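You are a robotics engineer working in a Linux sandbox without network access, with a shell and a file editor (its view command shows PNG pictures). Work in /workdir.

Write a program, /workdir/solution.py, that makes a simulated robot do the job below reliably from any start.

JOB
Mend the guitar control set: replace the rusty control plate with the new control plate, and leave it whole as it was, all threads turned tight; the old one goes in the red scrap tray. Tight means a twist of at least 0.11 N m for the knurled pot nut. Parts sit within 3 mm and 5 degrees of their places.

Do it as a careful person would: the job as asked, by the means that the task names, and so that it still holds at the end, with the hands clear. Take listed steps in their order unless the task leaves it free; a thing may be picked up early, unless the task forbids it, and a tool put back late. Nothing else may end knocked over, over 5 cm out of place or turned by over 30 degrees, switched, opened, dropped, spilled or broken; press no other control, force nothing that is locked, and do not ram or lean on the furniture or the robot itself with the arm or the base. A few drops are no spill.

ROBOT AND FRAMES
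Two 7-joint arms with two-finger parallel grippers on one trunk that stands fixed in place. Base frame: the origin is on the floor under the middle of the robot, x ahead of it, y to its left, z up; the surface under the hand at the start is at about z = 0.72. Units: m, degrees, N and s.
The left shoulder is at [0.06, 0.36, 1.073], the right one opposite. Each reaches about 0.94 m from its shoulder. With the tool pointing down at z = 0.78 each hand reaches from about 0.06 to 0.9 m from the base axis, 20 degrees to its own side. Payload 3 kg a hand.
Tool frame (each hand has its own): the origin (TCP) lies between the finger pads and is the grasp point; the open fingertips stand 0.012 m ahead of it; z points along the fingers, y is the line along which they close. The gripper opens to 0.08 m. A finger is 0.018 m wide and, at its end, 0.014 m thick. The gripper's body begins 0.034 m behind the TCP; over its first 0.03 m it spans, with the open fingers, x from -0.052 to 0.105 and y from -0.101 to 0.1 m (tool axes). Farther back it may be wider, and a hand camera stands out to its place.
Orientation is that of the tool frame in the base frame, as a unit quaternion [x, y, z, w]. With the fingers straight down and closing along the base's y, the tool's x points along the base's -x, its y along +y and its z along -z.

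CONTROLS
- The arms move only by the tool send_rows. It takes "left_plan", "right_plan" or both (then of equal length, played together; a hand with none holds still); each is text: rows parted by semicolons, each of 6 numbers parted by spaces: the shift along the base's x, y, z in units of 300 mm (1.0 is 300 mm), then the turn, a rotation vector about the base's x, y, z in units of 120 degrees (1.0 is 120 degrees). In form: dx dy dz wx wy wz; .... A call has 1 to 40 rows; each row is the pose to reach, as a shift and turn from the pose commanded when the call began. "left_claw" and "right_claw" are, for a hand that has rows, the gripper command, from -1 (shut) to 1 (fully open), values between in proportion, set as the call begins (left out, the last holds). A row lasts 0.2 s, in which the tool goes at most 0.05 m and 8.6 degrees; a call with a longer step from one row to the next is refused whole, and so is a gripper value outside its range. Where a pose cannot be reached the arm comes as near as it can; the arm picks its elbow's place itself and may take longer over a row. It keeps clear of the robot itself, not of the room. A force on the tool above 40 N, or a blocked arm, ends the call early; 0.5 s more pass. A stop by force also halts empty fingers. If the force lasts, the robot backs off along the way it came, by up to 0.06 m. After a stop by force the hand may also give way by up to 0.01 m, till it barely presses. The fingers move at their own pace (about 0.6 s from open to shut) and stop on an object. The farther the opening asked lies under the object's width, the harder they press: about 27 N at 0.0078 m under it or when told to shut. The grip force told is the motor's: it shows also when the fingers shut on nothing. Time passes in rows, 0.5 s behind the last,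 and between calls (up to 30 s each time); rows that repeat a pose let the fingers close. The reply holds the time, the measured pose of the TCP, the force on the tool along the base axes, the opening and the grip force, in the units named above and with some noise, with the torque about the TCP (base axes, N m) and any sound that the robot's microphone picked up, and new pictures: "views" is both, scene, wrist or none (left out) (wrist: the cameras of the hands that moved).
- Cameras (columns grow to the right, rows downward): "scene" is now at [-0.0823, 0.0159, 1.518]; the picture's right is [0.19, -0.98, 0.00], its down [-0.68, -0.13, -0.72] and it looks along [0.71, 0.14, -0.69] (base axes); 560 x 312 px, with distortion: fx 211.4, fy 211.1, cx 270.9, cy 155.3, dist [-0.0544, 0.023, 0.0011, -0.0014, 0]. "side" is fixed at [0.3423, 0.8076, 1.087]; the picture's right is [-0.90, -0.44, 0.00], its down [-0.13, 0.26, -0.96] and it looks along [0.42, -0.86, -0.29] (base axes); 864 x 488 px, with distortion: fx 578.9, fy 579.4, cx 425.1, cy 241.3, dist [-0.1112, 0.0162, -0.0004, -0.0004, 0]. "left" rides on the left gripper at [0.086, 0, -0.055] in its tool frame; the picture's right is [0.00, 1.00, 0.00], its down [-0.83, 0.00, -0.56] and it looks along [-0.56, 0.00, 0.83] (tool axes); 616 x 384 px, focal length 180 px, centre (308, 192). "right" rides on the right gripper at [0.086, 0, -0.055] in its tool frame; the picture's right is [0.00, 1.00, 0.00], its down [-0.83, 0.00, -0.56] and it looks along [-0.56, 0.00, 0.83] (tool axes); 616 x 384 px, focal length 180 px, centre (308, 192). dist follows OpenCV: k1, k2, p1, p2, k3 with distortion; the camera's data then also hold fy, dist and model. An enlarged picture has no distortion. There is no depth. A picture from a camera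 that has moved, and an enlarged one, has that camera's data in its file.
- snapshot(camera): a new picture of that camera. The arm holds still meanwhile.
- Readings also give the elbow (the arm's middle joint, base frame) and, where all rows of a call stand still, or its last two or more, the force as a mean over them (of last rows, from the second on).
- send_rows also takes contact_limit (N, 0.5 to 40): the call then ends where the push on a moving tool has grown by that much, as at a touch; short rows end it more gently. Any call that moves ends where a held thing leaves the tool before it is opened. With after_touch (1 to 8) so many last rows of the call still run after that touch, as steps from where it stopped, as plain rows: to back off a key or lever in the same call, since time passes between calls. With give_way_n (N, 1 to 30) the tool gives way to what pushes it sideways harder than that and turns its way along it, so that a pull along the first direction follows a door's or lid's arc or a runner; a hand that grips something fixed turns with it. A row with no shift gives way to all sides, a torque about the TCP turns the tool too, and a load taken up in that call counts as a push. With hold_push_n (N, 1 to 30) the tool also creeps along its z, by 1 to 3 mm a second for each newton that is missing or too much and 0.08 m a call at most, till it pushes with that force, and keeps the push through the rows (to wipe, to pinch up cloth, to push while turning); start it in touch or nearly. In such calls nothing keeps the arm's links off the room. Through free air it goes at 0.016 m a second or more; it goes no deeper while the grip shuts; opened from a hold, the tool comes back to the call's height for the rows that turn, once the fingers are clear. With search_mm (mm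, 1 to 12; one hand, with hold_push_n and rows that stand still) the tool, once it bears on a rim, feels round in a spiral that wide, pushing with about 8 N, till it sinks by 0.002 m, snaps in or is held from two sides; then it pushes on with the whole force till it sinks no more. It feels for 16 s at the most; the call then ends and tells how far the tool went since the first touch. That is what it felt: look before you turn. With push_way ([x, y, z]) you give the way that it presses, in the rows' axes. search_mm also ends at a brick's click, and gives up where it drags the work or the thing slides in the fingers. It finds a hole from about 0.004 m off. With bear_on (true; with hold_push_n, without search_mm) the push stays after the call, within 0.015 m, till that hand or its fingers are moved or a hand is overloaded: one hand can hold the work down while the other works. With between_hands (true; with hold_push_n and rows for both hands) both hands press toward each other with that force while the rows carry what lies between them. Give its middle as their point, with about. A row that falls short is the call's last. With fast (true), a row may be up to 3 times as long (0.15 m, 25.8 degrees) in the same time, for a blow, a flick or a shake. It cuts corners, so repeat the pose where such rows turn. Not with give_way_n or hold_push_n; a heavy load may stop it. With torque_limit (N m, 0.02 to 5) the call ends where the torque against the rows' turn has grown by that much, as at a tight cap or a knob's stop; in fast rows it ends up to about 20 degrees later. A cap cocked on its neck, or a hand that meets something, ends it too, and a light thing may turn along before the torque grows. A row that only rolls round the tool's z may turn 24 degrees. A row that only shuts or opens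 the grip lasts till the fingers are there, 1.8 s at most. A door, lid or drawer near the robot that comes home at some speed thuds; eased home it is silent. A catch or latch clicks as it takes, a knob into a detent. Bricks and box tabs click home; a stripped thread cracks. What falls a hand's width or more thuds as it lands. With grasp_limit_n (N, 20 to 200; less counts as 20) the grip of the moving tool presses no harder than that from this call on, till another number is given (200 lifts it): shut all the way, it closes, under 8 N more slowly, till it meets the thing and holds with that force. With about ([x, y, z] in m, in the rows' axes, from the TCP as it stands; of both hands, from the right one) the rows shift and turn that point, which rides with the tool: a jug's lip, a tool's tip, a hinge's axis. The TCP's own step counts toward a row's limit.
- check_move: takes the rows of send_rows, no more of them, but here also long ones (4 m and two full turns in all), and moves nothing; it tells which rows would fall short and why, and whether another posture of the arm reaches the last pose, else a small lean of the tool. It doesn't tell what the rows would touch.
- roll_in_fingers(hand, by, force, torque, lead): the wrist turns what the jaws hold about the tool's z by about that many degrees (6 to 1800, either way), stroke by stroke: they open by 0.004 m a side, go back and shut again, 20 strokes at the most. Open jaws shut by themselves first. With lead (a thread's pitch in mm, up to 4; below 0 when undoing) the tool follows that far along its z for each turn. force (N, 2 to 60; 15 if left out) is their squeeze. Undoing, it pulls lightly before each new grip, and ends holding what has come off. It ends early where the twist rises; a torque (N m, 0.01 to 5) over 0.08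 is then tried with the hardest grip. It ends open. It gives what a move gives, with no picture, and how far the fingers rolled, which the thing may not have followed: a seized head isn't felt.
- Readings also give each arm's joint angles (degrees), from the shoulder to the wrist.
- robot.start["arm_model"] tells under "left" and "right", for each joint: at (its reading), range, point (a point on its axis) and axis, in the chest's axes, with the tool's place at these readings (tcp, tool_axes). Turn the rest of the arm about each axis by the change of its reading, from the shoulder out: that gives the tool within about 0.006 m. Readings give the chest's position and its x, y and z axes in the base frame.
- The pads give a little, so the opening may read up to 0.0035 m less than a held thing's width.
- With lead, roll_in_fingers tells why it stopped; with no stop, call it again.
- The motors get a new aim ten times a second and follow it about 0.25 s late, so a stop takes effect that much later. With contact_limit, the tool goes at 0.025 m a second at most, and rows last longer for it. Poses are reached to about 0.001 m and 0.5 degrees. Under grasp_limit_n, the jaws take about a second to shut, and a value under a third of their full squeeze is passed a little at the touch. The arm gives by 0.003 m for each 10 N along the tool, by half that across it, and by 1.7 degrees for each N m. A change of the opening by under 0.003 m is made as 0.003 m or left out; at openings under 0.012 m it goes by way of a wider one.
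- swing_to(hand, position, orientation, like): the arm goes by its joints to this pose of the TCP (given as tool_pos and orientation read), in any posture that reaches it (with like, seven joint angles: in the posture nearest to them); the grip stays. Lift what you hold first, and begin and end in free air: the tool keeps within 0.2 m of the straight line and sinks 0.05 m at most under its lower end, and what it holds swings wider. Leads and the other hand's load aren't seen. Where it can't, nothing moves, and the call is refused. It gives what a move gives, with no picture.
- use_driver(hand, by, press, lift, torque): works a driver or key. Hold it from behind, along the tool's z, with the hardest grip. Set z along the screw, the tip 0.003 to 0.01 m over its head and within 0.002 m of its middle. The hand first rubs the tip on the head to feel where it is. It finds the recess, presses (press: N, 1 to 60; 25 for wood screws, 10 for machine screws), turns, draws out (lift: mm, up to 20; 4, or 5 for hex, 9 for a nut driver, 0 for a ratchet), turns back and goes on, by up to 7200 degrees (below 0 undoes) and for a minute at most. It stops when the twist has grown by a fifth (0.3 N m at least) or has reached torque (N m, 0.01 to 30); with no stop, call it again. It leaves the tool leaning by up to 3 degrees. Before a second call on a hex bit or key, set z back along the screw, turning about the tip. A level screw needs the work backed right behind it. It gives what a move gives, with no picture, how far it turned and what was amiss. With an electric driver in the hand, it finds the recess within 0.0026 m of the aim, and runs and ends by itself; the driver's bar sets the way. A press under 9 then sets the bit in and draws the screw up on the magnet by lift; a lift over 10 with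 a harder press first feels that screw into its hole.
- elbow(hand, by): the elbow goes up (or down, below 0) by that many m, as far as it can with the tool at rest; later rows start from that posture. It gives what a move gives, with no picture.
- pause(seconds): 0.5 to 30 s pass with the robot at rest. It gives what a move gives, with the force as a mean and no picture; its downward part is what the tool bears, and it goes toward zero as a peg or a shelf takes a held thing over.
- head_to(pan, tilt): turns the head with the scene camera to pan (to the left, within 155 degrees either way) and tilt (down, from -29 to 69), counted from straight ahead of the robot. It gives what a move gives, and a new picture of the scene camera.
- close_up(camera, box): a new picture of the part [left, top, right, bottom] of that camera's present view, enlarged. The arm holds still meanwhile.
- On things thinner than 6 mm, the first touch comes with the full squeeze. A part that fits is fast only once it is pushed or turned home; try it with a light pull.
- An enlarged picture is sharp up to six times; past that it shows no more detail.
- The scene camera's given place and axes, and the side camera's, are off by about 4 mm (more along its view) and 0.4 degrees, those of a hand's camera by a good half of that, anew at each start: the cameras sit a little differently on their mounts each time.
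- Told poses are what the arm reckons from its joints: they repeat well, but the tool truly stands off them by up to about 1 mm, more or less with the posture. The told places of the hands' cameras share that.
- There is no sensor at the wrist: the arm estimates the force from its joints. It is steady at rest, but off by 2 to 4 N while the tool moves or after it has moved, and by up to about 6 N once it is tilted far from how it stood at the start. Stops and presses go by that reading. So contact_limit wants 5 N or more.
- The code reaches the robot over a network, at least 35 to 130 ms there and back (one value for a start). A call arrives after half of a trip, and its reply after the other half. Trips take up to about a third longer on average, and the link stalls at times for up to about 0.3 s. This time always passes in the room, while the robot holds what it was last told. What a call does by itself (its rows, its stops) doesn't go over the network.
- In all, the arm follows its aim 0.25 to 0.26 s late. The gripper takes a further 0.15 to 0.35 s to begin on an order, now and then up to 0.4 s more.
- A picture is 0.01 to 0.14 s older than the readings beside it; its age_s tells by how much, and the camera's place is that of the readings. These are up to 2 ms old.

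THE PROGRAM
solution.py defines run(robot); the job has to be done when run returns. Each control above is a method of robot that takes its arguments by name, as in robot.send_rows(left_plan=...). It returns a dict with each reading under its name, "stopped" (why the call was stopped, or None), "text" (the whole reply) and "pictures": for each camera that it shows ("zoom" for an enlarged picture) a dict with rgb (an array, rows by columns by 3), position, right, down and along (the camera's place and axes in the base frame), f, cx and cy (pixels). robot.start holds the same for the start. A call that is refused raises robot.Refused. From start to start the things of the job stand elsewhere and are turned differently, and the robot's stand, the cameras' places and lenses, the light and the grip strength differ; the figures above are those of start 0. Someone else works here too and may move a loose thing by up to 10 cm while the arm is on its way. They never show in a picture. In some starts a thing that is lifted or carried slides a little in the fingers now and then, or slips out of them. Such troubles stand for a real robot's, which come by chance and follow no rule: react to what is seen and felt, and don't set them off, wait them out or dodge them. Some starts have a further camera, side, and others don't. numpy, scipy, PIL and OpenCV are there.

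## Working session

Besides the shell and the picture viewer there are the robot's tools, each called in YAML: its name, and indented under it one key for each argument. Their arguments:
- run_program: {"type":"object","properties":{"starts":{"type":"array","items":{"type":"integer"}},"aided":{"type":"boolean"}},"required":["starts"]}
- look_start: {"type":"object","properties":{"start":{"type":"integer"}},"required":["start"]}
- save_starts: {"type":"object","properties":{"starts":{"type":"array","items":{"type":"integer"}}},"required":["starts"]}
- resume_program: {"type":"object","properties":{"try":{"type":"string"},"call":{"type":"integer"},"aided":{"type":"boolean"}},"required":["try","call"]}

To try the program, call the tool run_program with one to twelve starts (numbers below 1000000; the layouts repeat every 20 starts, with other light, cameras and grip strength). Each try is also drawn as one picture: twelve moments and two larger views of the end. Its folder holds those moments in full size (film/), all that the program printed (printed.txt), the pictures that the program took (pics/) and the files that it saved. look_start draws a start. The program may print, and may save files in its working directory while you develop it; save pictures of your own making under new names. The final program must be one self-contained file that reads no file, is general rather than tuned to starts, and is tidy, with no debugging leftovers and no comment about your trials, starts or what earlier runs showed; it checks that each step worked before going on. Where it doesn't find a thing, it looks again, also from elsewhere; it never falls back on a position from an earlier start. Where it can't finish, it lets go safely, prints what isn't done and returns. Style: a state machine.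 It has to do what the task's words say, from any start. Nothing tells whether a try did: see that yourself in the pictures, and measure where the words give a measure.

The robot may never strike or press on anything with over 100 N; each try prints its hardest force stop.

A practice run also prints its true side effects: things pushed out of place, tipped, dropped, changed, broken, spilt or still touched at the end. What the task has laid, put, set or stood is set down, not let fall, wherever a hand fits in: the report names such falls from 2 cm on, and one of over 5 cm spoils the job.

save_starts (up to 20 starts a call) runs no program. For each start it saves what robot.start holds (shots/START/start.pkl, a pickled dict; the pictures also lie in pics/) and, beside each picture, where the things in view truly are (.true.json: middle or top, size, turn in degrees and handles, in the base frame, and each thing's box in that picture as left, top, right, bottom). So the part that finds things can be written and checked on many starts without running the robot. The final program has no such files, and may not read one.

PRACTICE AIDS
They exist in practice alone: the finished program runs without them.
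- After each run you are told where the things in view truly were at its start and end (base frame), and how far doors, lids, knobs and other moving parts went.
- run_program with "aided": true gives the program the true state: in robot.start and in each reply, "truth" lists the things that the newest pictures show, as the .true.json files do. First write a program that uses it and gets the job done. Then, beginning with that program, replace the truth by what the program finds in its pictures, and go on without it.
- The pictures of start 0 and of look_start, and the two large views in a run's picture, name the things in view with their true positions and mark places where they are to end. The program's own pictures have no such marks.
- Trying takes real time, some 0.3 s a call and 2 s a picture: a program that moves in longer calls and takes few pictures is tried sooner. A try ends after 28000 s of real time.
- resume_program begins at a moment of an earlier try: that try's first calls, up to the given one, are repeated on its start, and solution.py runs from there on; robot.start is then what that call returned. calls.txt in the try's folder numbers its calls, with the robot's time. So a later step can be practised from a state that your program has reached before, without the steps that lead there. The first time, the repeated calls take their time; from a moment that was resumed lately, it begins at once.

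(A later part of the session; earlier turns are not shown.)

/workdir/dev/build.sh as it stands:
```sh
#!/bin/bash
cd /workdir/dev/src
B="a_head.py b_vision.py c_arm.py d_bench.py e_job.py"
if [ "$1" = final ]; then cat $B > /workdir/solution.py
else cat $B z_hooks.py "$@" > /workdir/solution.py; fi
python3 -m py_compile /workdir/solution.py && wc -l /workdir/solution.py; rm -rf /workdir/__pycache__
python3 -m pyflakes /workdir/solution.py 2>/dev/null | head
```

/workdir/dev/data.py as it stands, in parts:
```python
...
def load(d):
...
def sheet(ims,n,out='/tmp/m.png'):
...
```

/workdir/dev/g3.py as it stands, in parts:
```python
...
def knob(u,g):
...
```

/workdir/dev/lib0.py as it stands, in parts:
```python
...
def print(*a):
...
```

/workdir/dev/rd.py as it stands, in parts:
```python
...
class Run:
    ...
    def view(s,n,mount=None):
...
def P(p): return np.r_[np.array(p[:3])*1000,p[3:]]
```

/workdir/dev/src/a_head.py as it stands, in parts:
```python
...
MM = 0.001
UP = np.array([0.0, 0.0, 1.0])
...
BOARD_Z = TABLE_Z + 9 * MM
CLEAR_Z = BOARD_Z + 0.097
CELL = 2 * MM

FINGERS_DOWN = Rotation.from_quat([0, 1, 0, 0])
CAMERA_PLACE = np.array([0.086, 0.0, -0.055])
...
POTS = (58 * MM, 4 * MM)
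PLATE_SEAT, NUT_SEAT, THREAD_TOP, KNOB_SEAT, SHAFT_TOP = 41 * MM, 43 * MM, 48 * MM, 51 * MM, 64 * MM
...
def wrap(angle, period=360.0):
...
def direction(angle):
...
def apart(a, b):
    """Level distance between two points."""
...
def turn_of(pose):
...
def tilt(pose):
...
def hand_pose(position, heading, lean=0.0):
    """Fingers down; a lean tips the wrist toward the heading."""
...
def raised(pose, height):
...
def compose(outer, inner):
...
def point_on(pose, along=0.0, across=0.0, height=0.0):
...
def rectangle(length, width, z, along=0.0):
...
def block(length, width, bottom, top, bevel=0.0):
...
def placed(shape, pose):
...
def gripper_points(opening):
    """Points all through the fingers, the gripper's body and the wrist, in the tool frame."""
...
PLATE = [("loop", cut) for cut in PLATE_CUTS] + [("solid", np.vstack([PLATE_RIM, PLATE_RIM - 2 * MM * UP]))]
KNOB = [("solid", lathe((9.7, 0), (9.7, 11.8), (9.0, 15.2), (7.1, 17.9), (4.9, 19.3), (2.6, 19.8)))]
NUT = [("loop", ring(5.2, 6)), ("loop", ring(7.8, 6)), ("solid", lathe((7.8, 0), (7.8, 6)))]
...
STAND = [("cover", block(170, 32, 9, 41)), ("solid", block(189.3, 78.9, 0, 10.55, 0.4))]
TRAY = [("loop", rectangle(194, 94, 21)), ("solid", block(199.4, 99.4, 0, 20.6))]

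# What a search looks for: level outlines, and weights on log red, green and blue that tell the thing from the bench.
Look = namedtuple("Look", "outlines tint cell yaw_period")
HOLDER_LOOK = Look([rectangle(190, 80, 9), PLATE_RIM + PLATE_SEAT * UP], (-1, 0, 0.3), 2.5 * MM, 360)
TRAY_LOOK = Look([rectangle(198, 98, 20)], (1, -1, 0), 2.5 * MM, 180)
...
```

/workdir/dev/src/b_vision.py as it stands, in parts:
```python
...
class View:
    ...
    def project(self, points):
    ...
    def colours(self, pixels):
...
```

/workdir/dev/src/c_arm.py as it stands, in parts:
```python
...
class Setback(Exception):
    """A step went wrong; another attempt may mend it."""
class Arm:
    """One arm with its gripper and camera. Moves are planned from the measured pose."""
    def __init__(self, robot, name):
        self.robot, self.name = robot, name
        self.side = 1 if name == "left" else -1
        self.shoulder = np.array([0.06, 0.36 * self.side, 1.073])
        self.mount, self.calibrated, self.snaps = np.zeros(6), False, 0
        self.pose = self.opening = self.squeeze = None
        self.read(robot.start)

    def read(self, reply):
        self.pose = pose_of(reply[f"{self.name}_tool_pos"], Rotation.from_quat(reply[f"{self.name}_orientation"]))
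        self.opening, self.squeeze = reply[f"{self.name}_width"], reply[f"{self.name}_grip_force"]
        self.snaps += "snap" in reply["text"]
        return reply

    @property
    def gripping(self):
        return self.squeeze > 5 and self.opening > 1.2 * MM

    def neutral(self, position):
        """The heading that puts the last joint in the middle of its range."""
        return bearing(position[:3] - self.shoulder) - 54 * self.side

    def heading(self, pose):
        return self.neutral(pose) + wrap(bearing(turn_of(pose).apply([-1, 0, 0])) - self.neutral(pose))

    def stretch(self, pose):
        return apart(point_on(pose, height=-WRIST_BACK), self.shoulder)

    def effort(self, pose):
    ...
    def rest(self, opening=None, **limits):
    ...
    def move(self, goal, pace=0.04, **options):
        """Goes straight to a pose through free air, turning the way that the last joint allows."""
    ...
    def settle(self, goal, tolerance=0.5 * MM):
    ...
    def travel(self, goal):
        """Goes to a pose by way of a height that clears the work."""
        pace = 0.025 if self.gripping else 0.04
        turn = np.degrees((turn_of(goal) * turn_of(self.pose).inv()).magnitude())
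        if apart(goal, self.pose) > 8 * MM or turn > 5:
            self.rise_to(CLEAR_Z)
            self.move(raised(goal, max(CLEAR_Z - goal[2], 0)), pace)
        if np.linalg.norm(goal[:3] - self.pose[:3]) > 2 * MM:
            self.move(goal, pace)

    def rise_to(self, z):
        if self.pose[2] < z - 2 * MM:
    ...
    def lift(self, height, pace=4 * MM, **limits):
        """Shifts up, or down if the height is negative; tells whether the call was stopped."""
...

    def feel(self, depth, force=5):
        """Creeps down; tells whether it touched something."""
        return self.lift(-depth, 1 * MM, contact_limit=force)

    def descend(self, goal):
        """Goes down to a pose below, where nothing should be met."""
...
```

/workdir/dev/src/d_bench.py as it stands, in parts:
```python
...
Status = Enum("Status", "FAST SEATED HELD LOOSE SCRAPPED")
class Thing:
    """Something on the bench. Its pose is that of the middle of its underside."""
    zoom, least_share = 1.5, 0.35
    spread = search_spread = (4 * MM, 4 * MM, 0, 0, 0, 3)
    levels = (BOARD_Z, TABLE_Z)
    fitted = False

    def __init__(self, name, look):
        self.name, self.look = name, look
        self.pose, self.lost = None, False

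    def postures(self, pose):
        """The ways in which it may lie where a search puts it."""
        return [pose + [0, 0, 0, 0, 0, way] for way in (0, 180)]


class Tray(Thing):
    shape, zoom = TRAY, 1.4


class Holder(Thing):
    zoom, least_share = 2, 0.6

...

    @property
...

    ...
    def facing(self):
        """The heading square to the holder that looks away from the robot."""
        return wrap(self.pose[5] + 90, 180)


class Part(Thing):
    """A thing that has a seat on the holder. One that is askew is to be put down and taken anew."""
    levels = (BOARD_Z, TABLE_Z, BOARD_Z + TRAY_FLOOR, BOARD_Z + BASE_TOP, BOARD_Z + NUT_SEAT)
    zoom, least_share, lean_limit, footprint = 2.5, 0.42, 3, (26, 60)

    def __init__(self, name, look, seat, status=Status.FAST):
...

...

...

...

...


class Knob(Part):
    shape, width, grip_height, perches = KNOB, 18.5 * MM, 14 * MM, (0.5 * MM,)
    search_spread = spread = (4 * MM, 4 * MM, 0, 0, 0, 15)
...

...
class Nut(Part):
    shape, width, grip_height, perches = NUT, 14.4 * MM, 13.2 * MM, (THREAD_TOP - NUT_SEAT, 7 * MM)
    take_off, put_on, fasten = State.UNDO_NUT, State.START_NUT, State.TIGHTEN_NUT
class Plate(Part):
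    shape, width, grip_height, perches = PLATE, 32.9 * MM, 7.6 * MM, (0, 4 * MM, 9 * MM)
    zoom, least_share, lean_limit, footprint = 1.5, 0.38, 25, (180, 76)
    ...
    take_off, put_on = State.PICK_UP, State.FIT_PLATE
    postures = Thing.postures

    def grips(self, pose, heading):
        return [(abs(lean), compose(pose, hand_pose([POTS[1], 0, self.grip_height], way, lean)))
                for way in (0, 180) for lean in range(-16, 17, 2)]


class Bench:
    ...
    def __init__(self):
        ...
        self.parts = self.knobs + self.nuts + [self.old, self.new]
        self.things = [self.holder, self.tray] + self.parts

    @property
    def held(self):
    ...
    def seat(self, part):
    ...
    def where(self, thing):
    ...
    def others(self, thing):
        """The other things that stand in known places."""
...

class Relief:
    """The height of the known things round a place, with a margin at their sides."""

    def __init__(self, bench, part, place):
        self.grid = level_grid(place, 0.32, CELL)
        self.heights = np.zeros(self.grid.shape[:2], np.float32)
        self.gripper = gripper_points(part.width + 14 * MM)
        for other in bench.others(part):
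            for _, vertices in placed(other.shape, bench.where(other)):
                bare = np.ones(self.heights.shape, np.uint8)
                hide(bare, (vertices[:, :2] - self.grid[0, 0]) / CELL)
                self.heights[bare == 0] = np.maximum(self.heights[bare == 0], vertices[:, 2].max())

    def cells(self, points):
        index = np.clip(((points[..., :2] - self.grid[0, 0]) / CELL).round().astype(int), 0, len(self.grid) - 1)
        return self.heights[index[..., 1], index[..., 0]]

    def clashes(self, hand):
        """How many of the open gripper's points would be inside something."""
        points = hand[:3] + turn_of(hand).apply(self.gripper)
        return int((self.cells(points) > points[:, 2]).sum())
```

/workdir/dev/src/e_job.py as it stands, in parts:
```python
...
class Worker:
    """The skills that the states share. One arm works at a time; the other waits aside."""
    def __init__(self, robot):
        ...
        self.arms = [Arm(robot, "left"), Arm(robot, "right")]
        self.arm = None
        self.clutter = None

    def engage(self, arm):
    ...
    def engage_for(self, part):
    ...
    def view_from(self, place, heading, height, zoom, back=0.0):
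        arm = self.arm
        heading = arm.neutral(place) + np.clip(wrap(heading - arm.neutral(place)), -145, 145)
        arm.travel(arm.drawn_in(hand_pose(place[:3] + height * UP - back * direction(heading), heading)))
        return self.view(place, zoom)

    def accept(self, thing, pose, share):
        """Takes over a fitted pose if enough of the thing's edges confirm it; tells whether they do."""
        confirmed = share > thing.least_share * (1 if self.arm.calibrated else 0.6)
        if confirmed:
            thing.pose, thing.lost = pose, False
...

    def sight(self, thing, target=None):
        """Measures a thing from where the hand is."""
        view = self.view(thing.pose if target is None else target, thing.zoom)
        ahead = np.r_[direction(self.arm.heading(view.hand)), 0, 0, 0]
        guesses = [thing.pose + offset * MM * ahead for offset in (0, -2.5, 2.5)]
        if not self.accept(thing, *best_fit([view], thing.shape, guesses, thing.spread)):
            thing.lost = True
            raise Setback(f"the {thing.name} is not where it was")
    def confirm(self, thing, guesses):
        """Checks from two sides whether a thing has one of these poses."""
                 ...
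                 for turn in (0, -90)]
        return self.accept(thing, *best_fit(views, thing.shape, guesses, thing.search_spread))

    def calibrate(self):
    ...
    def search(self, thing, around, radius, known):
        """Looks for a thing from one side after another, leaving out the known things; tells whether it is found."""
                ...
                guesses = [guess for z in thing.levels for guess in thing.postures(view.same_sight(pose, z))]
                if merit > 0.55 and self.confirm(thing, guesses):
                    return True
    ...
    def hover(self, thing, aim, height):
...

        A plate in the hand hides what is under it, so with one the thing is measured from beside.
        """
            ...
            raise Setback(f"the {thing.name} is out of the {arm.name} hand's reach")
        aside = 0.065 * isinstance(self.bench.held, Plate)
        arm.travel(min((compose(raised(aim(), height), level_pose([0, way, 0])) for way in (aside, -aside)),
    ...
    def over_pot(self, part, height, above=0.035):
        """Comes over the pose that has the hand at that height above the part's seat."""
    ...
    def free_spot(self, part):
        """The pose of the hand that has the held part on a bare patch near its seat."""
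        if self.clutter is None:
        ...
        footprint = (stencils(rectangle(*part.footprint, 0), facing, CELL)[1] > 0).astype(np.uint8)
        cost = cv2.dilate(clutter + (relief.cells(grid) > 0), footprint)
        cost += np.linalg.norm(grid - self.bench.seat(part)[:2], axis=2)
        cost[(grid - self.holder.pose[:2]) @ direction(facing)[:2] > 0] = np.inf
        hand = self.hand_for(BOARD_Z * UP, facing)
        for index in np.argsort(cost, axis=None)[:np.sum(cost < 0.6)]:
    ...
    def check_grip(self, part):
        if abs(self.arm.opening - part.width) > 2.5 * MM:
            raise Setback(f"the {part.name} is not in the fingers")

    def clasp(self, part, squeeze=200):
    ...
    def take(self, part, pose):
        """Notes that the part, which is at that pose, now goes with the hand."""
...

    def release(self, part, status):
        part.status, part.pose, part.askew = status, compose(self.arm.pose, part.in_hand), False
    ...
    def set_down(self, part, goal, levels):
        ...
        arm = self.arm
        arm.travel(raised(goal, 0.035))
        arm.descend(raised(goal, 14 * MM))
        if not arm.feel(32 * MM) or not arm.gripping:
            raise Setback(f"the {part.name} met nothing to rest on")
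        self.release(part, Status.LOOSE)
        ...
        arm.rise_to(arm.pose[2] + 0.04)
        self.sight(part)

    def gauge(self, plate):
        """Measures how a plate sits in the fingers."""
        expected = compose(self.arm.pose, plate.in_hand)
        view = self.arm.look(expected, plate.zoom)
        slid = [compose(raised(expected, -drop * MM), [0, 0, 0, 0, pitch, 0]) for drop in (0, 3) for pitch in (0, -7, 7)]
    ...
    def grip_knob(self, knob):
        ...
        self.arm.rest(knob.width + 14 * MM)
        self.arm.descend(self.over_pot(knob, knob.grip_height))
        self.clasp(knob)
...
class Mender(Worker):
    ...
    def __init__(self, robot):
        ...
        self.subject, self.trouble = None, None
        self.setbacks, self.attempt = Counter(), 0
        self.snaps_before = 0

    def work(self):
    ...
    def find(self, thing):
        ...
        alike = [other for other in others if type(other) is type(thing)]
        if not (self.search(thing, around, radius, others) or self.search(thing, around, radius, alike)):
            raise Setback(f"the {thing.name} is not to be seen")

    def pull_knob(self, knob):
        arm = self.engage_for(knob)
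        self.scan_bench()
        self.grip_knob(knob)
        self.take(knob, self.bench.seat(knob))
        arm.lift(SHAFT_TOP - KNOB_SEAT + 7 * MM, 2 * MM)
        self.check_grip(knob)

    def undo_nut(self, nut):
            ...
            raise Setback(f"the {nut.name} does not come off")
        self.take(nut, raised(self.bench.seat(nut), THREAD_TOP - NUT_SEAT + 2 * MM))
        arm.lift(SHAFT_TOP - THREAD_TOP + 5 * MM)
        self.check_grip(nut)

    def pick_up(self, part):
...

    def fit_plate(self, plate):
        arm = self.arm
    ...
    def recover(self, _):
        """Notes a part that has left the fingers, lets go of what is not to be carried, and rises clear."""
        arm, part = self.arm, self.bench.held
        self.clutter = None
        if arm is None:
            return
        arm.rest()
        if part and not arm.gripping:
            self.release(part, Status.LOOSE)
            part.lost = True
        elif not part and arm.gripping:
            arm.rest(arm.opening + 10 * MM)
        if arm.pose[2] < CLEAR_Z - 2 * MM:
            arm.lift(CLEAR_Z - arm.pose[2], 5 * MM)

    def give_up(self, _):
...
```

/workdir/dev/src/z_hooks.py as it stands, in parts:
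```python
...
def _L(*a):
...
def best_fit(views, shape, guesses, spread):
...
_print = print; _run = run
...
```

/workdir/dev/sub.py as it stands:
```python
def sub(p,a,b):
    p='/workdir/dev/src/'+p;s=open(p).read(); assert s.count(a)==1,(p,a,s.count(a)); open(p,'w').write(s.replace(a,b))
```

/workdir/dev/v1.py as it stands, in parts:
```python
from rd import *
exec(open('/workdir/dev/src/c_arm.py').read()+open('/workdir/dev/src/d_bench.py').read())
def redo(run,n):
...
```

```bash
cd /workdir && python3 - <<'E'
import json,glob,re,collections,numpy as np
S=collections.defaultdict(list)
for f in glob.glob('shots/*/pics/000_scene.true.json'):
    d=json.load(open(f)); d=d if isinstance(d,list) else d.get('things',d)
    for t in d:
        S[t['name']].append(t)
for n,v in S.items():
    k='centre' if 'centre' in v[0] else 'top'
    c=np.array([t[k] for t in v if k in t]); print(n,len(v),k,c.min(0),c.max(0),v[0].get('size'))
Q=collections.defaultdict(list)
for f in glob.glob('runs/02[5-8]*/log.txt'):
    for l in open(f):
        m=re.search(r'fit (\w+) \[(\d+)(, \d+)?\] q=([\d.]+)',l)
        if m: Q[m[1],bool(m[3])].append(float(m[4]))
for k,v in sorted(Q.items()): print(k,len(v),np.histogram(v,np.arange(.2,1.01,.1))[0])
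E
grep -l "TRUE knurled pot nut.* 180$" runs/*/log.txt
```

```text
new control plate 20 centre [0.545 0.115 0.739] [0.695 0.315 0.739] [0.162, 0.038, 0.002]
knurled pot nut 40 centre [ 0.585 -0.138  0.775] [0.735 0.116 0.775] [0.016, 0.016, 0.006]
knurled control knob 40 centre [ 0.585 -0.138  0.79 ] [0.735 0.116 0.79 ] [0.02, 0.02, 0.02]
rusty control plate 20 centre [ 0.585 -0.08   0.771] [0.735 0.12  0.771] [0.162, 0.038, 0.002]
scrap tray 20 top [ 0.595 -0.28   0.733] [ 0.745 -0.08   0.733] [0.092, 0.192]
red scrap tray 20 centre [ 0.595 -0.28   0.74 ] [ 0.745 -0.08   0.74 ] [0.1, 0.2, 0.022]
harness holder 19 centre [ 0.585 -0.08   0.761] [0.735 0.07  0.761] [0.19, 0.08, 0.064]
repair parts board 19 centre [ 0.595 -0.08   0.729] [0.745 0.07  0.729] [0.58, 0.21, 0.018]
blue flannel 15 centre [ 0.73  -0.501  0.737] [ 0.88  -0.351  0.737] None
repair leaflet 11 centre [ 0.818 -0.12   0.853] [1.008 0.041 0.853] [0.42, 0.193, 0.265]
red tape gun 2 centre [0.93  0.396 0.749] [0.93  0.446 0.749] [0.307, 0.125, 0.058]
('HOLDER', False) 321 [  0   0   2  10  24  71 120  92]
('HOLDER', True) 37 [ 4 32  0  0  0  1  0  0]
('KNOB', False) 109 [ 0  0  3  2 12 28 13 51]
('KNOB', True) 14 [1 1 2 1 0 2 0 7]
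('NUT', False) 141 [ 1  4  4  5 10 51 43 20]
('NUT', True) 24 [0 2 3 0 2 6 4 7]
('PLATE', False) 210 [ 3 12  9  1  0 18 86 81]
('PLATE', True) 42 [ 0  7  6  1  0  1 18  9]
('TRAY', False) 19 [0 0 1 0 2 7 7 2]
('TRAY', True) 24 [ 0  0  0  4  6 12  2  0]
runs/028_start19/log.txt
```

```bash
cd /workdir/dev && python3 - <<'E'
from rd import *
ims=[]
for run in ('027_start13','027_start15'):
    R=Run(run)
    F=[f for f in R.fits if f['name']=='PLATE']
    p0=[f for f in F if f['state']=='find'][0]['pose']
    f=[f for f in F if f['state']=='fit_plate'][0]
    last=[n for n in R.meta][-1]
    for n in (f['views'][0],last):
        v=R.view(n)
        al,ac=np.meshgrid(np.arange(-100,100,1/3)*MM,np.arange(-30,30,1/3)*MM)
        pts=p0[:3]+al[...,None]*direction(p0[5])+ac[...,None]*direction(p0[5]+90);pts[...,2]=.7375
        im=v.colours(v.project(pts)).clip(0,255).astype(np.uint8).copy()
        for x in range(-100,100,20): cv2.putText(im,str(x),((x+100)*3,12),0,.35,(255,255,0));cv2.line(im,((x+100)*3,0),((x+100)*3,180),(255,255,0),1)
        ims.append(im);print(run,P(p0),n)
sheet(ims,2)
E
```

```text
027_start13 [645.28 265.01 738.12  -1.59   0.07 -89.95] 258
027_start13 [645.28 265.01 738.12  -1.59   0.07 -89.95] 524
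027_start15 [696.04 163.81 737.8    0.22  -0.44 -90.06] 240
027_start15 [696.04 163.81 737.8    0.22  -0.44 -90.06] 490
```

View /tmp/m.png

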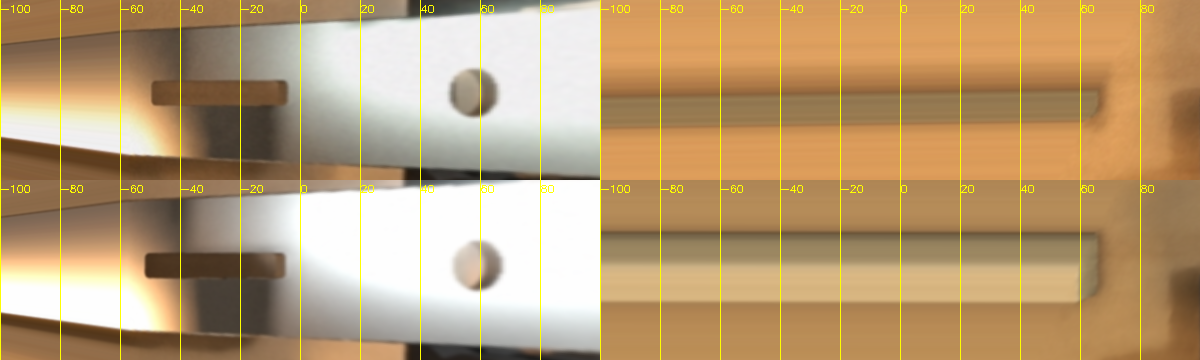

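```bash
cd /workdir && python3 - <<'E'
import glob,re,numpy as np
v=[]
for f in glob.glob('runs/02[5-7]*/log.txt'):
    st=''
    for l in open(f):
        if '==' in l: st=l.split('==')[1].strip()
        m=re.search(r' w=([\d.]+) g=([\d.]+) F=\[([-\d.]+), ([-\d.]+), ([-\d.]+)\]',l)
        if m and float(m[2])>5 and float(m[1])>5: v.append((float(m[5]),f[5:16],l.split()[0],st,re.sub(' +',' ',l[14:70])))
v.sort();print(len(v))
import collections
c=collections.Counter()
for x in v[:400]:
    c[x[3].split()[0]]+=1
    if c[x[3].split()[0]]<3: print(x)
E
```

```text
2490
(-7.0, '026_start6/', '552', 'tighten_nut middle nut', ' r 1 [0. 0. 2. 0. 0. 0.] -> [733.6 15.4 785.4] h=-51')
(-6.7, '026_start6/', '313', 'tighten_nut outer nut', ' r 1 [0. 0. 2. 0. 0. 0.] -> [733.2 -37.6 784.7] h=-55')
(-6.5, '027_start13', '124', 'undo_nut outer nut', ' l 1 [0. 0. 2. 0. 0. 0.] -> [683.5 11.4 785.8] h=52.')
(-6.0, '027_start16', '173', 'undo_nut middle nut', ' r 1 [0. 0. 2. 0. 0. 0.] -> [582.7 16.4 787. ] h=225')
(-4.0, '027_start13', '388', 'pick_up middle nut', ' l 9 [ 0. 0. 35. 0. 0. 0.] -> [527.9 23.7 768.6]')
(-3.8, '027_start18', '241', 'pick_up new plate', ' l 9 [ 0. 0. 35. 0. 0. 0.] -> [595.2 159.1 779.8]')
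(-3.8, '027_start18', '248', 'fit_plate new plate', " l 6 [ -0.4 -0.1 -19.7 0. 0.8 0.2] {'contact_l")
(-3.6, '026_start6/', '673', 'recover middle knob', ' l 5 [ 0. 0. 20.1 0. 0. 0. ] -> [735.8 14.2 ')
(-3.6, '027_start13', '234', 'scrap_plate rusty plate', ' r 3 [ 0. 0. 14.2 -0. -0. -0. ] -> [683.9 65.7 ')
(-3.6, '027_start5/', '211', 'scrap_plate rusty plate', ' r 3 [ 0. 0. 13.4 0. -0. 0. ] -> [583.8 14.6 ')
(-3.4, '026_start6/', '248', 'fit_plate new plate', ' l 5 [ 0. 0. 45.3 0. 0. 0. ] -> [695.3 210.7 ')
(-3.3, '027_start13', '37', 'pull_knob outer knob', ' l 10 [ 0. 0. 20. 0. 0. 0.] -> [685.2 11.6 814.4')
(-3.1, '025_start1/', '39', 'pull_knob outer knob', ' r 10 [ 0. 0. 20. 0. 0. 0.] -> [ 684.6 -136.3 81')
(-3.1, '026_start6/', '636', 'fit_knob outer knob', ' r 5 [ 0. 0. 48.2 0. -0. 0. ] -> [658.9 -23.6 ')
(-3.1, '027_start13', '64', 'park middle knob', " l 32 [ 0. 0. -32. 0. 0. 0.] {'contact_limit'")
(-2.8, '027_start17', '387', 'start_nut middle nut', ' l 5 [ 0. 0. 48.4 0. 0. 0. ] -> [508.8 103.2 ')
(-2.7, '027_start18', '485', 'fit_knob middle knob', ' l 5 [ 0. 0. 48.1 0. 0. 0. ] -> [553.5 12.5 ')
(-2.6, '026_start6/', '527', 'start_nut middle nut', " r 6 [ 0.2 -0.2 -17.7 0. -0.4 -0.4] {'contact_l")
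(-2.5, '027_start8/', '125', 'park outer nut', ' r 5 [ 0.6 0.3 -52.9 0.1 0.1 0. ] -> [ 462.5')
(-2.2, '026_start6/', '672', 'recover middle knob', ' l 1 [0. 0. 0. 0. 0. 0.] -> [735.6 14.2 805.9] h=0.1')
```

```bash
cd /workdir/dev && cp -r src src_c4 && python3 - <<'E'
from sub import sub
# ---- head
sub('a_head.py','''TRAY = [("loop", rectangle(194, 94, 21)), ("solid", block(199.4, 99.4, 0, 20.6))]
''','''TRAY = [("loop", rectangle(194, 94, 21)), ("solid", block(199.4, 99.4, 0, 20.6))]
TRAY_WALLS = [("cover", block(*size, 0, 21) + way * MM * np.array(place))
              for size, place in (((200, 3), (0, 48.5, 0)), ((3, 100), (98.5, 0, 0))) for way in (-1, 1)]
RIBS = [("cover", block(8, 24, -9, 0) + [along * MM, 0, 0]) for along in (-65, 65)]
''')
sub('a_head.py','CELL = 2 * MM\n','CELL = 2 * MM\nFREE_BEHIND, PLATE_LANE = 0.135, 0.11\n')
# ---- arm
sub('c_arm.py','self.pose = self.opening = self.squeeze = None','self.pose = self.opening = self.squeeze = self.load = None')
sub('c_arm.py','''        self.snaps += "snap" in reply["text"]''','''        self.load = -reply[f"{self.name}_force"][2]
        self.snaps += "snap" in reply["text"]''')
sub('c_arm.py','''            self.move(goal, pace)

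    def rise_to''','''            self.move(goal, pace, contact_limit=12)

    def rise_to''')
sub('c_arm.py','''    def feel(self, depth''','''    def hoist(self, height, pace=4 * MM):
        """Lifts what the fingers hold; tells whether it came free, and puts it back if it did not."""
        before = self.pose[2]
        self.lift(height, pace, contact_limit=20)
        if self.gripping and self.load > 7:
            self.lift(before - self.pose[2], contact_limit=20)
            return False
        return True

    def feel(self, depth''')
# ---- bench
sub('d_bench.py','''    zoom, least_share = 1.5, 0.35
''','''    zoom, least_share, sure_share = 1.5, 0.35, 0.45
''')
sub('d_bench.py','''    """Something on the bench. Its pose is that of the middle of its underside."""''','''    """Something on the bench. Its pose is that of the middle of its underside.

    The pictures have to confirm least_share of its edges where it is expected, and sure_share where it is sought.
    """''')
sub('d_bench.py','''    def postures(self, pose):
        """The ways''','''    @property
    def bulk(self):
        """The shape that the hand has to keep clear of."""
        return self.shape

    def postures(self, pose):
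        """The ways''')
sub('d_bench.py','shape, zoom = TRAY, 1.4','shape, bulk, zoom = TRAY, TRAY_WALLS, 1.4')
sub('d_bench.py','zoom, least_share = 2, 0.6','zoom, least_share, sure_share = 2, 0.6, 0.62')
sub('d_bench.py','''        return wrap(self.pose[5] + 90, 180)
''','''        return wrap(self.pose[5] + 90, 180)

    def depth(self, places):
        """How far places lie behind the holder."""
        return (places[..., :2] - self.pose[:2]) @ direction(self.facing)[:2]
''')
sub('d_bench.py','''    zoom, least_share, lean_limit, footprint = 2.5, 0.42, 3, (26, 60)
''','''    zoom, least_share, sure_share, lean_limit, footprint = 2.5, 0.42, 0.62, 3, (26, 60)
''')
sub('d_bench.py','''    def postures(self, pose):
        return [pose]

    def grips(self, pose, heading):
        """Poses of the hand that take the part at that pose, each with its drawback."""
        return [(abs(turn) / 10 + 2 * abs(lean), hand_pose(pose[:3] + self.grip_height * UP, heading + turn, lean))
                for turn in range(-165, 181, 15) for lean in (0, -10, -20, 10, 20)]
''','''    def fills(self, opening):
        """Whether fingers that are shut to this opening can be holding the part."""
        return abs(opening - self.width) < 2.5 * MM

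    def postures(self, pose):
        return [pose]

    def grips(self, pose, heading):
        """Poses of the hand that take the part at that pose, each with its drawback."""
        return [(abs(turn) / 10 + 2 * abs(lean) + 4 * abs(shift),
                 hand_pose(pose[:3] + self.handle + shift * MM * direction(heading + turn), heading + turn, lean))
                for turn in range(-165, 181, 15) for lean in (0, -10, -20, 10, 20, 30) for shift in (0, -5, 5)]
''')
sub('d_bench.py','shape, width, grip_height, perches = KNOB, 18.5 * MM, 14 * MM, (0.5 * MM,)','shape, width, handle, perches = KNOB, 18.5 * MM, 14 * MM * UP, (0.5 * MM,)')
sub('d_bench.py','shape, width, grip_height, perches = NUT, 14.4 * MM, 13.2 * MM,','shape, width, handle, perches = NUT, 14.4 * MM, 13.2 * MM * UP,')
sub('d_bench.py','shape, width, grip_height, perches = PLATE, 32.9 * MM, 7.6 * MM, (0, 4 * MM, 9 * MM)','shape, width, handle, perches = PLATE, 32.9 * MM, np.array([POTS[1], 0, 7.6 * MM]), (0, 4 * MM, 9 * MM)')
sub('d_bench.py','''    postures = Thing.postures

    def grips(self, pose, heading):
        return [(abs(lean), compose(pose, hand_pose([POTS[1], 0, self.grip_height], way, lean)))
                for way in (0, 180) for lean in range(-16, 17, 2)]
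''','''    levels = Part.levels + (BOARD_Z + 21 * MM,)

    def fills(self, opening):
        return 0.55 * self.width < opening < 1.2 * self.width

    def postures(self, pose):
        tilts = [(0, 0), (18, 0), (-18, 0), (36, 0), (-36, 0), (0, 10), (0, -10)]
        return [flat + [0, 0, 0, roll, pitch, 0] for roll, pitch in tilts[:1 if self.pose is None else None]
                for flat in Thing.postures(self, pose)]

    def grips(self, pose, heading):
        height = self.handle[2] - abs(np.sin(np.radians(pose[3]))) * self.width / 2
        return [(abs(lean) + abs(shift) / 2,
                 hand_pose(point_on(pose, self.handle[0] + shift * MM) + height * UP, pose[5] + way, lean))
                for way in (0, 180) for lean in range(-16, 17, 2) for shift in (0, -20, 20, -40, 40)]
''')
sub('d_bench.py','''        self.things = [self.holder, self.tray] + self.parts
''','''        self.things = [self.holder, self.tray] + self.parts
        self.ribs = []
''')
s=open('src/d_bench.py').read(); i=s.index('class Relief:')
s=s[:i]+'''class Relief:
    """The height of the known things round a place, bare and with a margin at their sides."""

    def __init__(self, bench, part, place):
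        self.corner = place[:2] - 0.32
        self.gripper = gripper_points(part.width + 14 * MM)
        self.bare = np.zeros((640, 640), np.float32)
        bodies = bench.ribs + [body for other in bench.others(part) for body in placed(other.bulk, bench.where(other))]
        for _, vertices in sorted(bodies, key=lambda body: body[1][:, 2].max()):
            outline = cv2.convexHull(((vertices[:, :2] - self.corner) / MM).round().astype(np.int32))
            cv2.fillConvexPoly(self.bare, outline, float(vertices[:, 2].max()))
        self.padded = cv2.dilate(self.bare, cv2.getStructuringElement(cv2.MORPH_ELLIPSE, (9, 9)))

    def cells(self, points):
        index = np.clip(((points[..., :2] - self.corner) / MM).round().astype(int), 0, len(self.bare) - 1)
        return index[..., 1], index[..., 0]

    def clashes(self, hand):
        """How badly the open gripper would run into things: its points inside them count most, then those near."""
        points = hand[:3] + turn_of(hand).apply(self.gripper)
        cells = self.cells(points)
        return 20 * np.sum(self.bare[cells] > points[:, 2]) + np.sum(self.padded[cells] > points[:, 2])
'''
open('src/d_bench.py','w').write(s)
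# ---- job
J='e_job.py'
sub(J,'''        heading = arm.neutral(place) + np.clip(wrap(heading - arm.neutral(place)), -145, 145)
''','''        heading = arm.neutral(place) + np.clip(wrap(heading - arm.neutral(place)), -145, 145)
''')
sub(J,'''    def accept(self, thing, pose, share):
        """Takes over a fitted pose if enough of the thing's edges confirm it; tells whether they do."""
        confirmed = share > thing.least_share * (1 if self.arm.calibrated else 0.6)
''','''    def accept(self, thing, pose, share, needed=None):
        """Takes over a fitted pose if enough of the thing's edges confirm it; tells whether they do."""
        confirmed = share > (needed or thing.least_share) * (1 if self.arm.calibrated else 0.6)
''')
sub(J,'''    def sight(self, thing, target=None):
        """Measures a thing from where the hand is."""
        view = self.view(thing.pose if target is None else target, thing.zoom)
        ahead = np.r_[direction(self.arm.heading(view.hand)), 0, 0, 0]
        guesses = [thing.pose + offset * MM * ahead for offset in (0, -2.5, 2.5)]
        if not self.accept(thing, *best_fit([view], thing.shape, guesses, thing.spread)):
''','''    def measure(self, thing, target=None):
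        """Measures a thing from where the hand is; tells whether it is seen."""
        view = self.view(thing.pose if target is None else target, thing.zoom)
        ahead = np.r_[direction(self.arm.heading(view.hand)), 0, 0, 0]
        guesses = [thing.pose + offset * MM * ahead for offset in (0, -2.5, 2.5)]
        return self.accept(thing, *best_fit([view], thing.shape, guesses, thing.spread))

    def sight(self, thing, target=None):
        if not self.measure(thing, target):
''')
sub(J,'''        return self.accept(thing, *best_fit(views, thing.shape, guesses, thing.search_spread))
''','''        needed = thing.sure_share - 0.03 * self.attempt
        return self.accept(thing, *best_fit(views, thing.shape, guesses, thing.search_spread), needed)
''')
sub(J,'''                if merit > 0.55 and self.confirm(thing, guesses):''','''                if merit > 0.3 and self.holder.depth(pose) < FREE_BEHIND and self.confirm(thing, guesses):''')
sub(J,'''        self.arm = None
        self.clutter = None
''','''        self.arm, self.clutter, self.attempt = None, None, 0
''')
sub(J,'''        self.setbacks, self.attempt = Counter(), 0
        self.snaps_before = 0
''','''        self.setbacks, self.snaps_before = Counter(), 0
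''')
sub(J,'''        A plate in the hand hides what is under it, so with one the thing is measured from beside.''','''        A plate in the hand hides the holder under it, so with one the holder is measured from beside.''')
sub(J,'aside = 0.065 * isinstance(self.bench.held, Plate)','aside = 0.065 if thing is self.holder and isinstance(self.bench.held, Plate) else 0')
sub(J,'''        """The pose of the hand that has the held part on a bare patch near its seat."""''','''        """The pose of the hand that has the held part on a bare patch near its seat, off the plates' way."""''')
sub(J,'''        cost = cv2.dilate(clutter + (relief.cells(grid) > 0), footprint)
        cost += np.linalg.norm(grid - self.bench.seat(part)[:2], axis=2)
        cost[(grid - self.holder.pose[:2]) @ direction(facing)[:2] > 0] = np.inf
''','''        cost = cv2.dilate(clutter + (relief.padded[relief.cells(grid)] > 0), footprint)
        cost += np.linalg.norm(grid - self.bench.seat(part)[:2], axis=2) + 0.2 * (self.holder.depth(grid) > -PLATE_LANE)
        cost[self.holder.depth(grid) > 0] = np.inf
''')
sub(J,'''        if abs(self.arm.opening - part.width) > 2.5 * MM:
            raise''','''        if not part.fills(self.arm.opening):
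            raise''')
sub(J,'''    def release(self, part, status):''','''    def lift_off(self, part, pose, height, pace=4 * MM):
        """Lifts the clasped part from that pose."""
        status = part.status
        self.take(part, pose)
        if not self.arm.hoist(height, pace) and part.fills(self.arm.opening):
            self.release(part, status)
            raise Setback(f"the {part.name} is held back")
        self.check_grip(part)

    def release(self, part, status):''')
sub(J,'''        arm.travel(raised(goal, 0.035))
        arm.descend(raised(goal, 14 * MM))
        if not arm.feel(32 * MM) or not arm.gripping:
''','''        arm.travel(raised(goal, 0.05))
        arm.settle(raised(goal, arm.pose[2] - goal[2]))
        if not (arm.lift(-36 * MM, 5 * MM, contact_limit=9) or arm.feel(32 * MM)) or not arm.gripping:
''')
sub(J,'self.over_pot(knob, knob.grip_height)','self.over_pot(knob, knob.handle[2])')
sub(J,'''        self.take(knob, self.bench.seat(knob))
        arm.lift(SHAFT_TOP - KNOB_SEAT + 7 * MM, 2 * MM)
        self.check_grip(knob)
''','''        self.lift_off(knob, self.bench.seat(knob), SHAFT_TOP - KNOB_SEAT + 7 * MM, 2 * MM)
''')
sub(J,'''    def pull_knob(self, knob):
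        arm = self.engage_for(knob)
''','''    def pull_knob(self, knob):
        self.engage_for(knob)
''')
sub(J,'''        self.take(nut, raised(self.bench.seat(nut), THREAD_TOP - NUT_SEAT + 2 * MM))
        arm.lift(SHAFT_TOP - THREAD_TOP + 5 * MM)
        self.check_grip(nut)
''','''        self.lift_off(nut, raised(self.bench.seat(nut), THREAD_TOP - NUT_SEAT + 2 * MM), SHAFT_TOP - THREAD_TOP + 5 * MM)
''')
sub(J,'''            self.sight(part)
        self.clasp(part)
        self.take(part, bench.where(part))
        arm.lift(0.035)
        self.check_grip(part)
''','''            self.measure(part)
        self.clasp(part)
        pose = bench.where(part)
        part.askew |= tilt(pose) > 6 or apart(grip, part.handle) > 3 * MM or not Part.fills(part, arm.opening)
        self.lift_off(part, pose, 0.035)
''')
sub(J,'''        if not (self.search(thing, around, radius, others) or self.search(thing, around, radius, alike)):
            raise Setback(f"the {thing.name} is not to be seen")
''','''        if not (self.search(thing, around, radius, others) or self.search(thing, around, radius, alike)):
            raise Setback(f"the {thing.name} is not to be seen")
        if thing is self.bench.new and not self.bench.ribs:
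            self.bench.ribs = placed(RIBS, thing.pose)
''')
sub(J,'''        """Notes a part that has left the fingers, lets go of what is not to be carried, and rises clear."""''','''        """Notes a part that has left the fingers, lets go of what is not to be carried, and rises clear.

        Low down, fingers that have lost a part may have shut on something that stands there.
        """''')
sub(J,'''        if part and not arm.gripping:
            self.release(part, Status.LOOSE)
            part.lost = True
        elif not part and arm.gripping:
            arm.rest(arm.opening + 10 * MM)
        if arm.pose[2] < CLEAR_Z - 2 * MM:
            arm.lift(CLEAR_Z - arm.pose[2], 5 * MM)
''','''        low = arm.pose[2] < CLEAR_Z - 10 * MM
        if part and not (arm.gripping and (not low or part.fills(arm.opening) and arm.hoist(CLEAR_Z - arm.pose[2]))):
            self.release(part, Status.LOOSE)
            part.lost = True
        elif not part and arm.gripping:
            arm.rest(arm.opening + 10 * MM)
        if arm.pose[2] < CLEAR_Z - 2 * MM:
            arm.lift(CLEAR_Z - arm.pose[2], 5 * MM)
''')
E
grep -n "grip_height" src/*.py
cat > src/x3.py <<'E'

_D = dict(left=None, count=0, MAX=5)
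_DP = dict(Plate=0.7, Knob=0.25, Nut=0.3)
_take = Worker.take
def _take2(self, part, pose):
    _take(self, part, pose)
    if 'rng' not in _D: _D['rng'] = np.random.default_rng(int(abs(self.robot.start['left_tool_pos'][0]) * 1e4) + int(self.robot.start['pictures']['left']['rgb'].sum()) % 1000)
    g = _D['rng']; _D['left'] = None; n = _D.setdefault(part.name, 0)
    if g.random() < _DP[type(part).__name__] and _D['count'] < _D['MAX'] and n < 1: _D['left'] = g.uniform(0.021, 0.42 if isinstance(part, Plate) else 0.25)
Worker.take = _take2
_play3 = Arm.play
def _play4(self, rows, opening=None, **k):
    rows = np.array(rows, float); job = _T.get('job')
    if job and job.bench.held and _D['left'] is not None and opening is None and self.gripping and 'hold_push_n' not in k:
        run = np.cumsum(np.linalg.norm(np.diff(np.r_[np.zeros((1, 3)), rows[:, :3]], axis=0), axis=1))
        if run[-1] > _D['left']:
            i = int(np.searchsorted(run, _D['left'])); f = (_D['left'] - (run[i - 1] if i else 0)) / (run[i] - (run[i - 1] if i else 0))
            part = rows[:i + 1].copy(); part[i] = rows[i] * f + (rows[i - 1] if i else 0) * (1 - f)
            _D['left'] = None
            if _play3(self, part, None, **k): return True
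            _D['count'] += 1; _D[job.bench.held.name] += 1; _L('DROP', job.bench.held.name); _print('DROP', _T['n'], _T['state'], job.bench.held.name)
            _play3(self, [np.zeros(6)], self.opening + .014); _play3(self, [np.zeros(6)], 0)
            return True
        _D['left'] -= run[-1]
    return _play3(self, rows, opening, **k)
Arm.play = _play4
E
./build.sh x3.py
```

```text
1388 /workdir/solution.py
```

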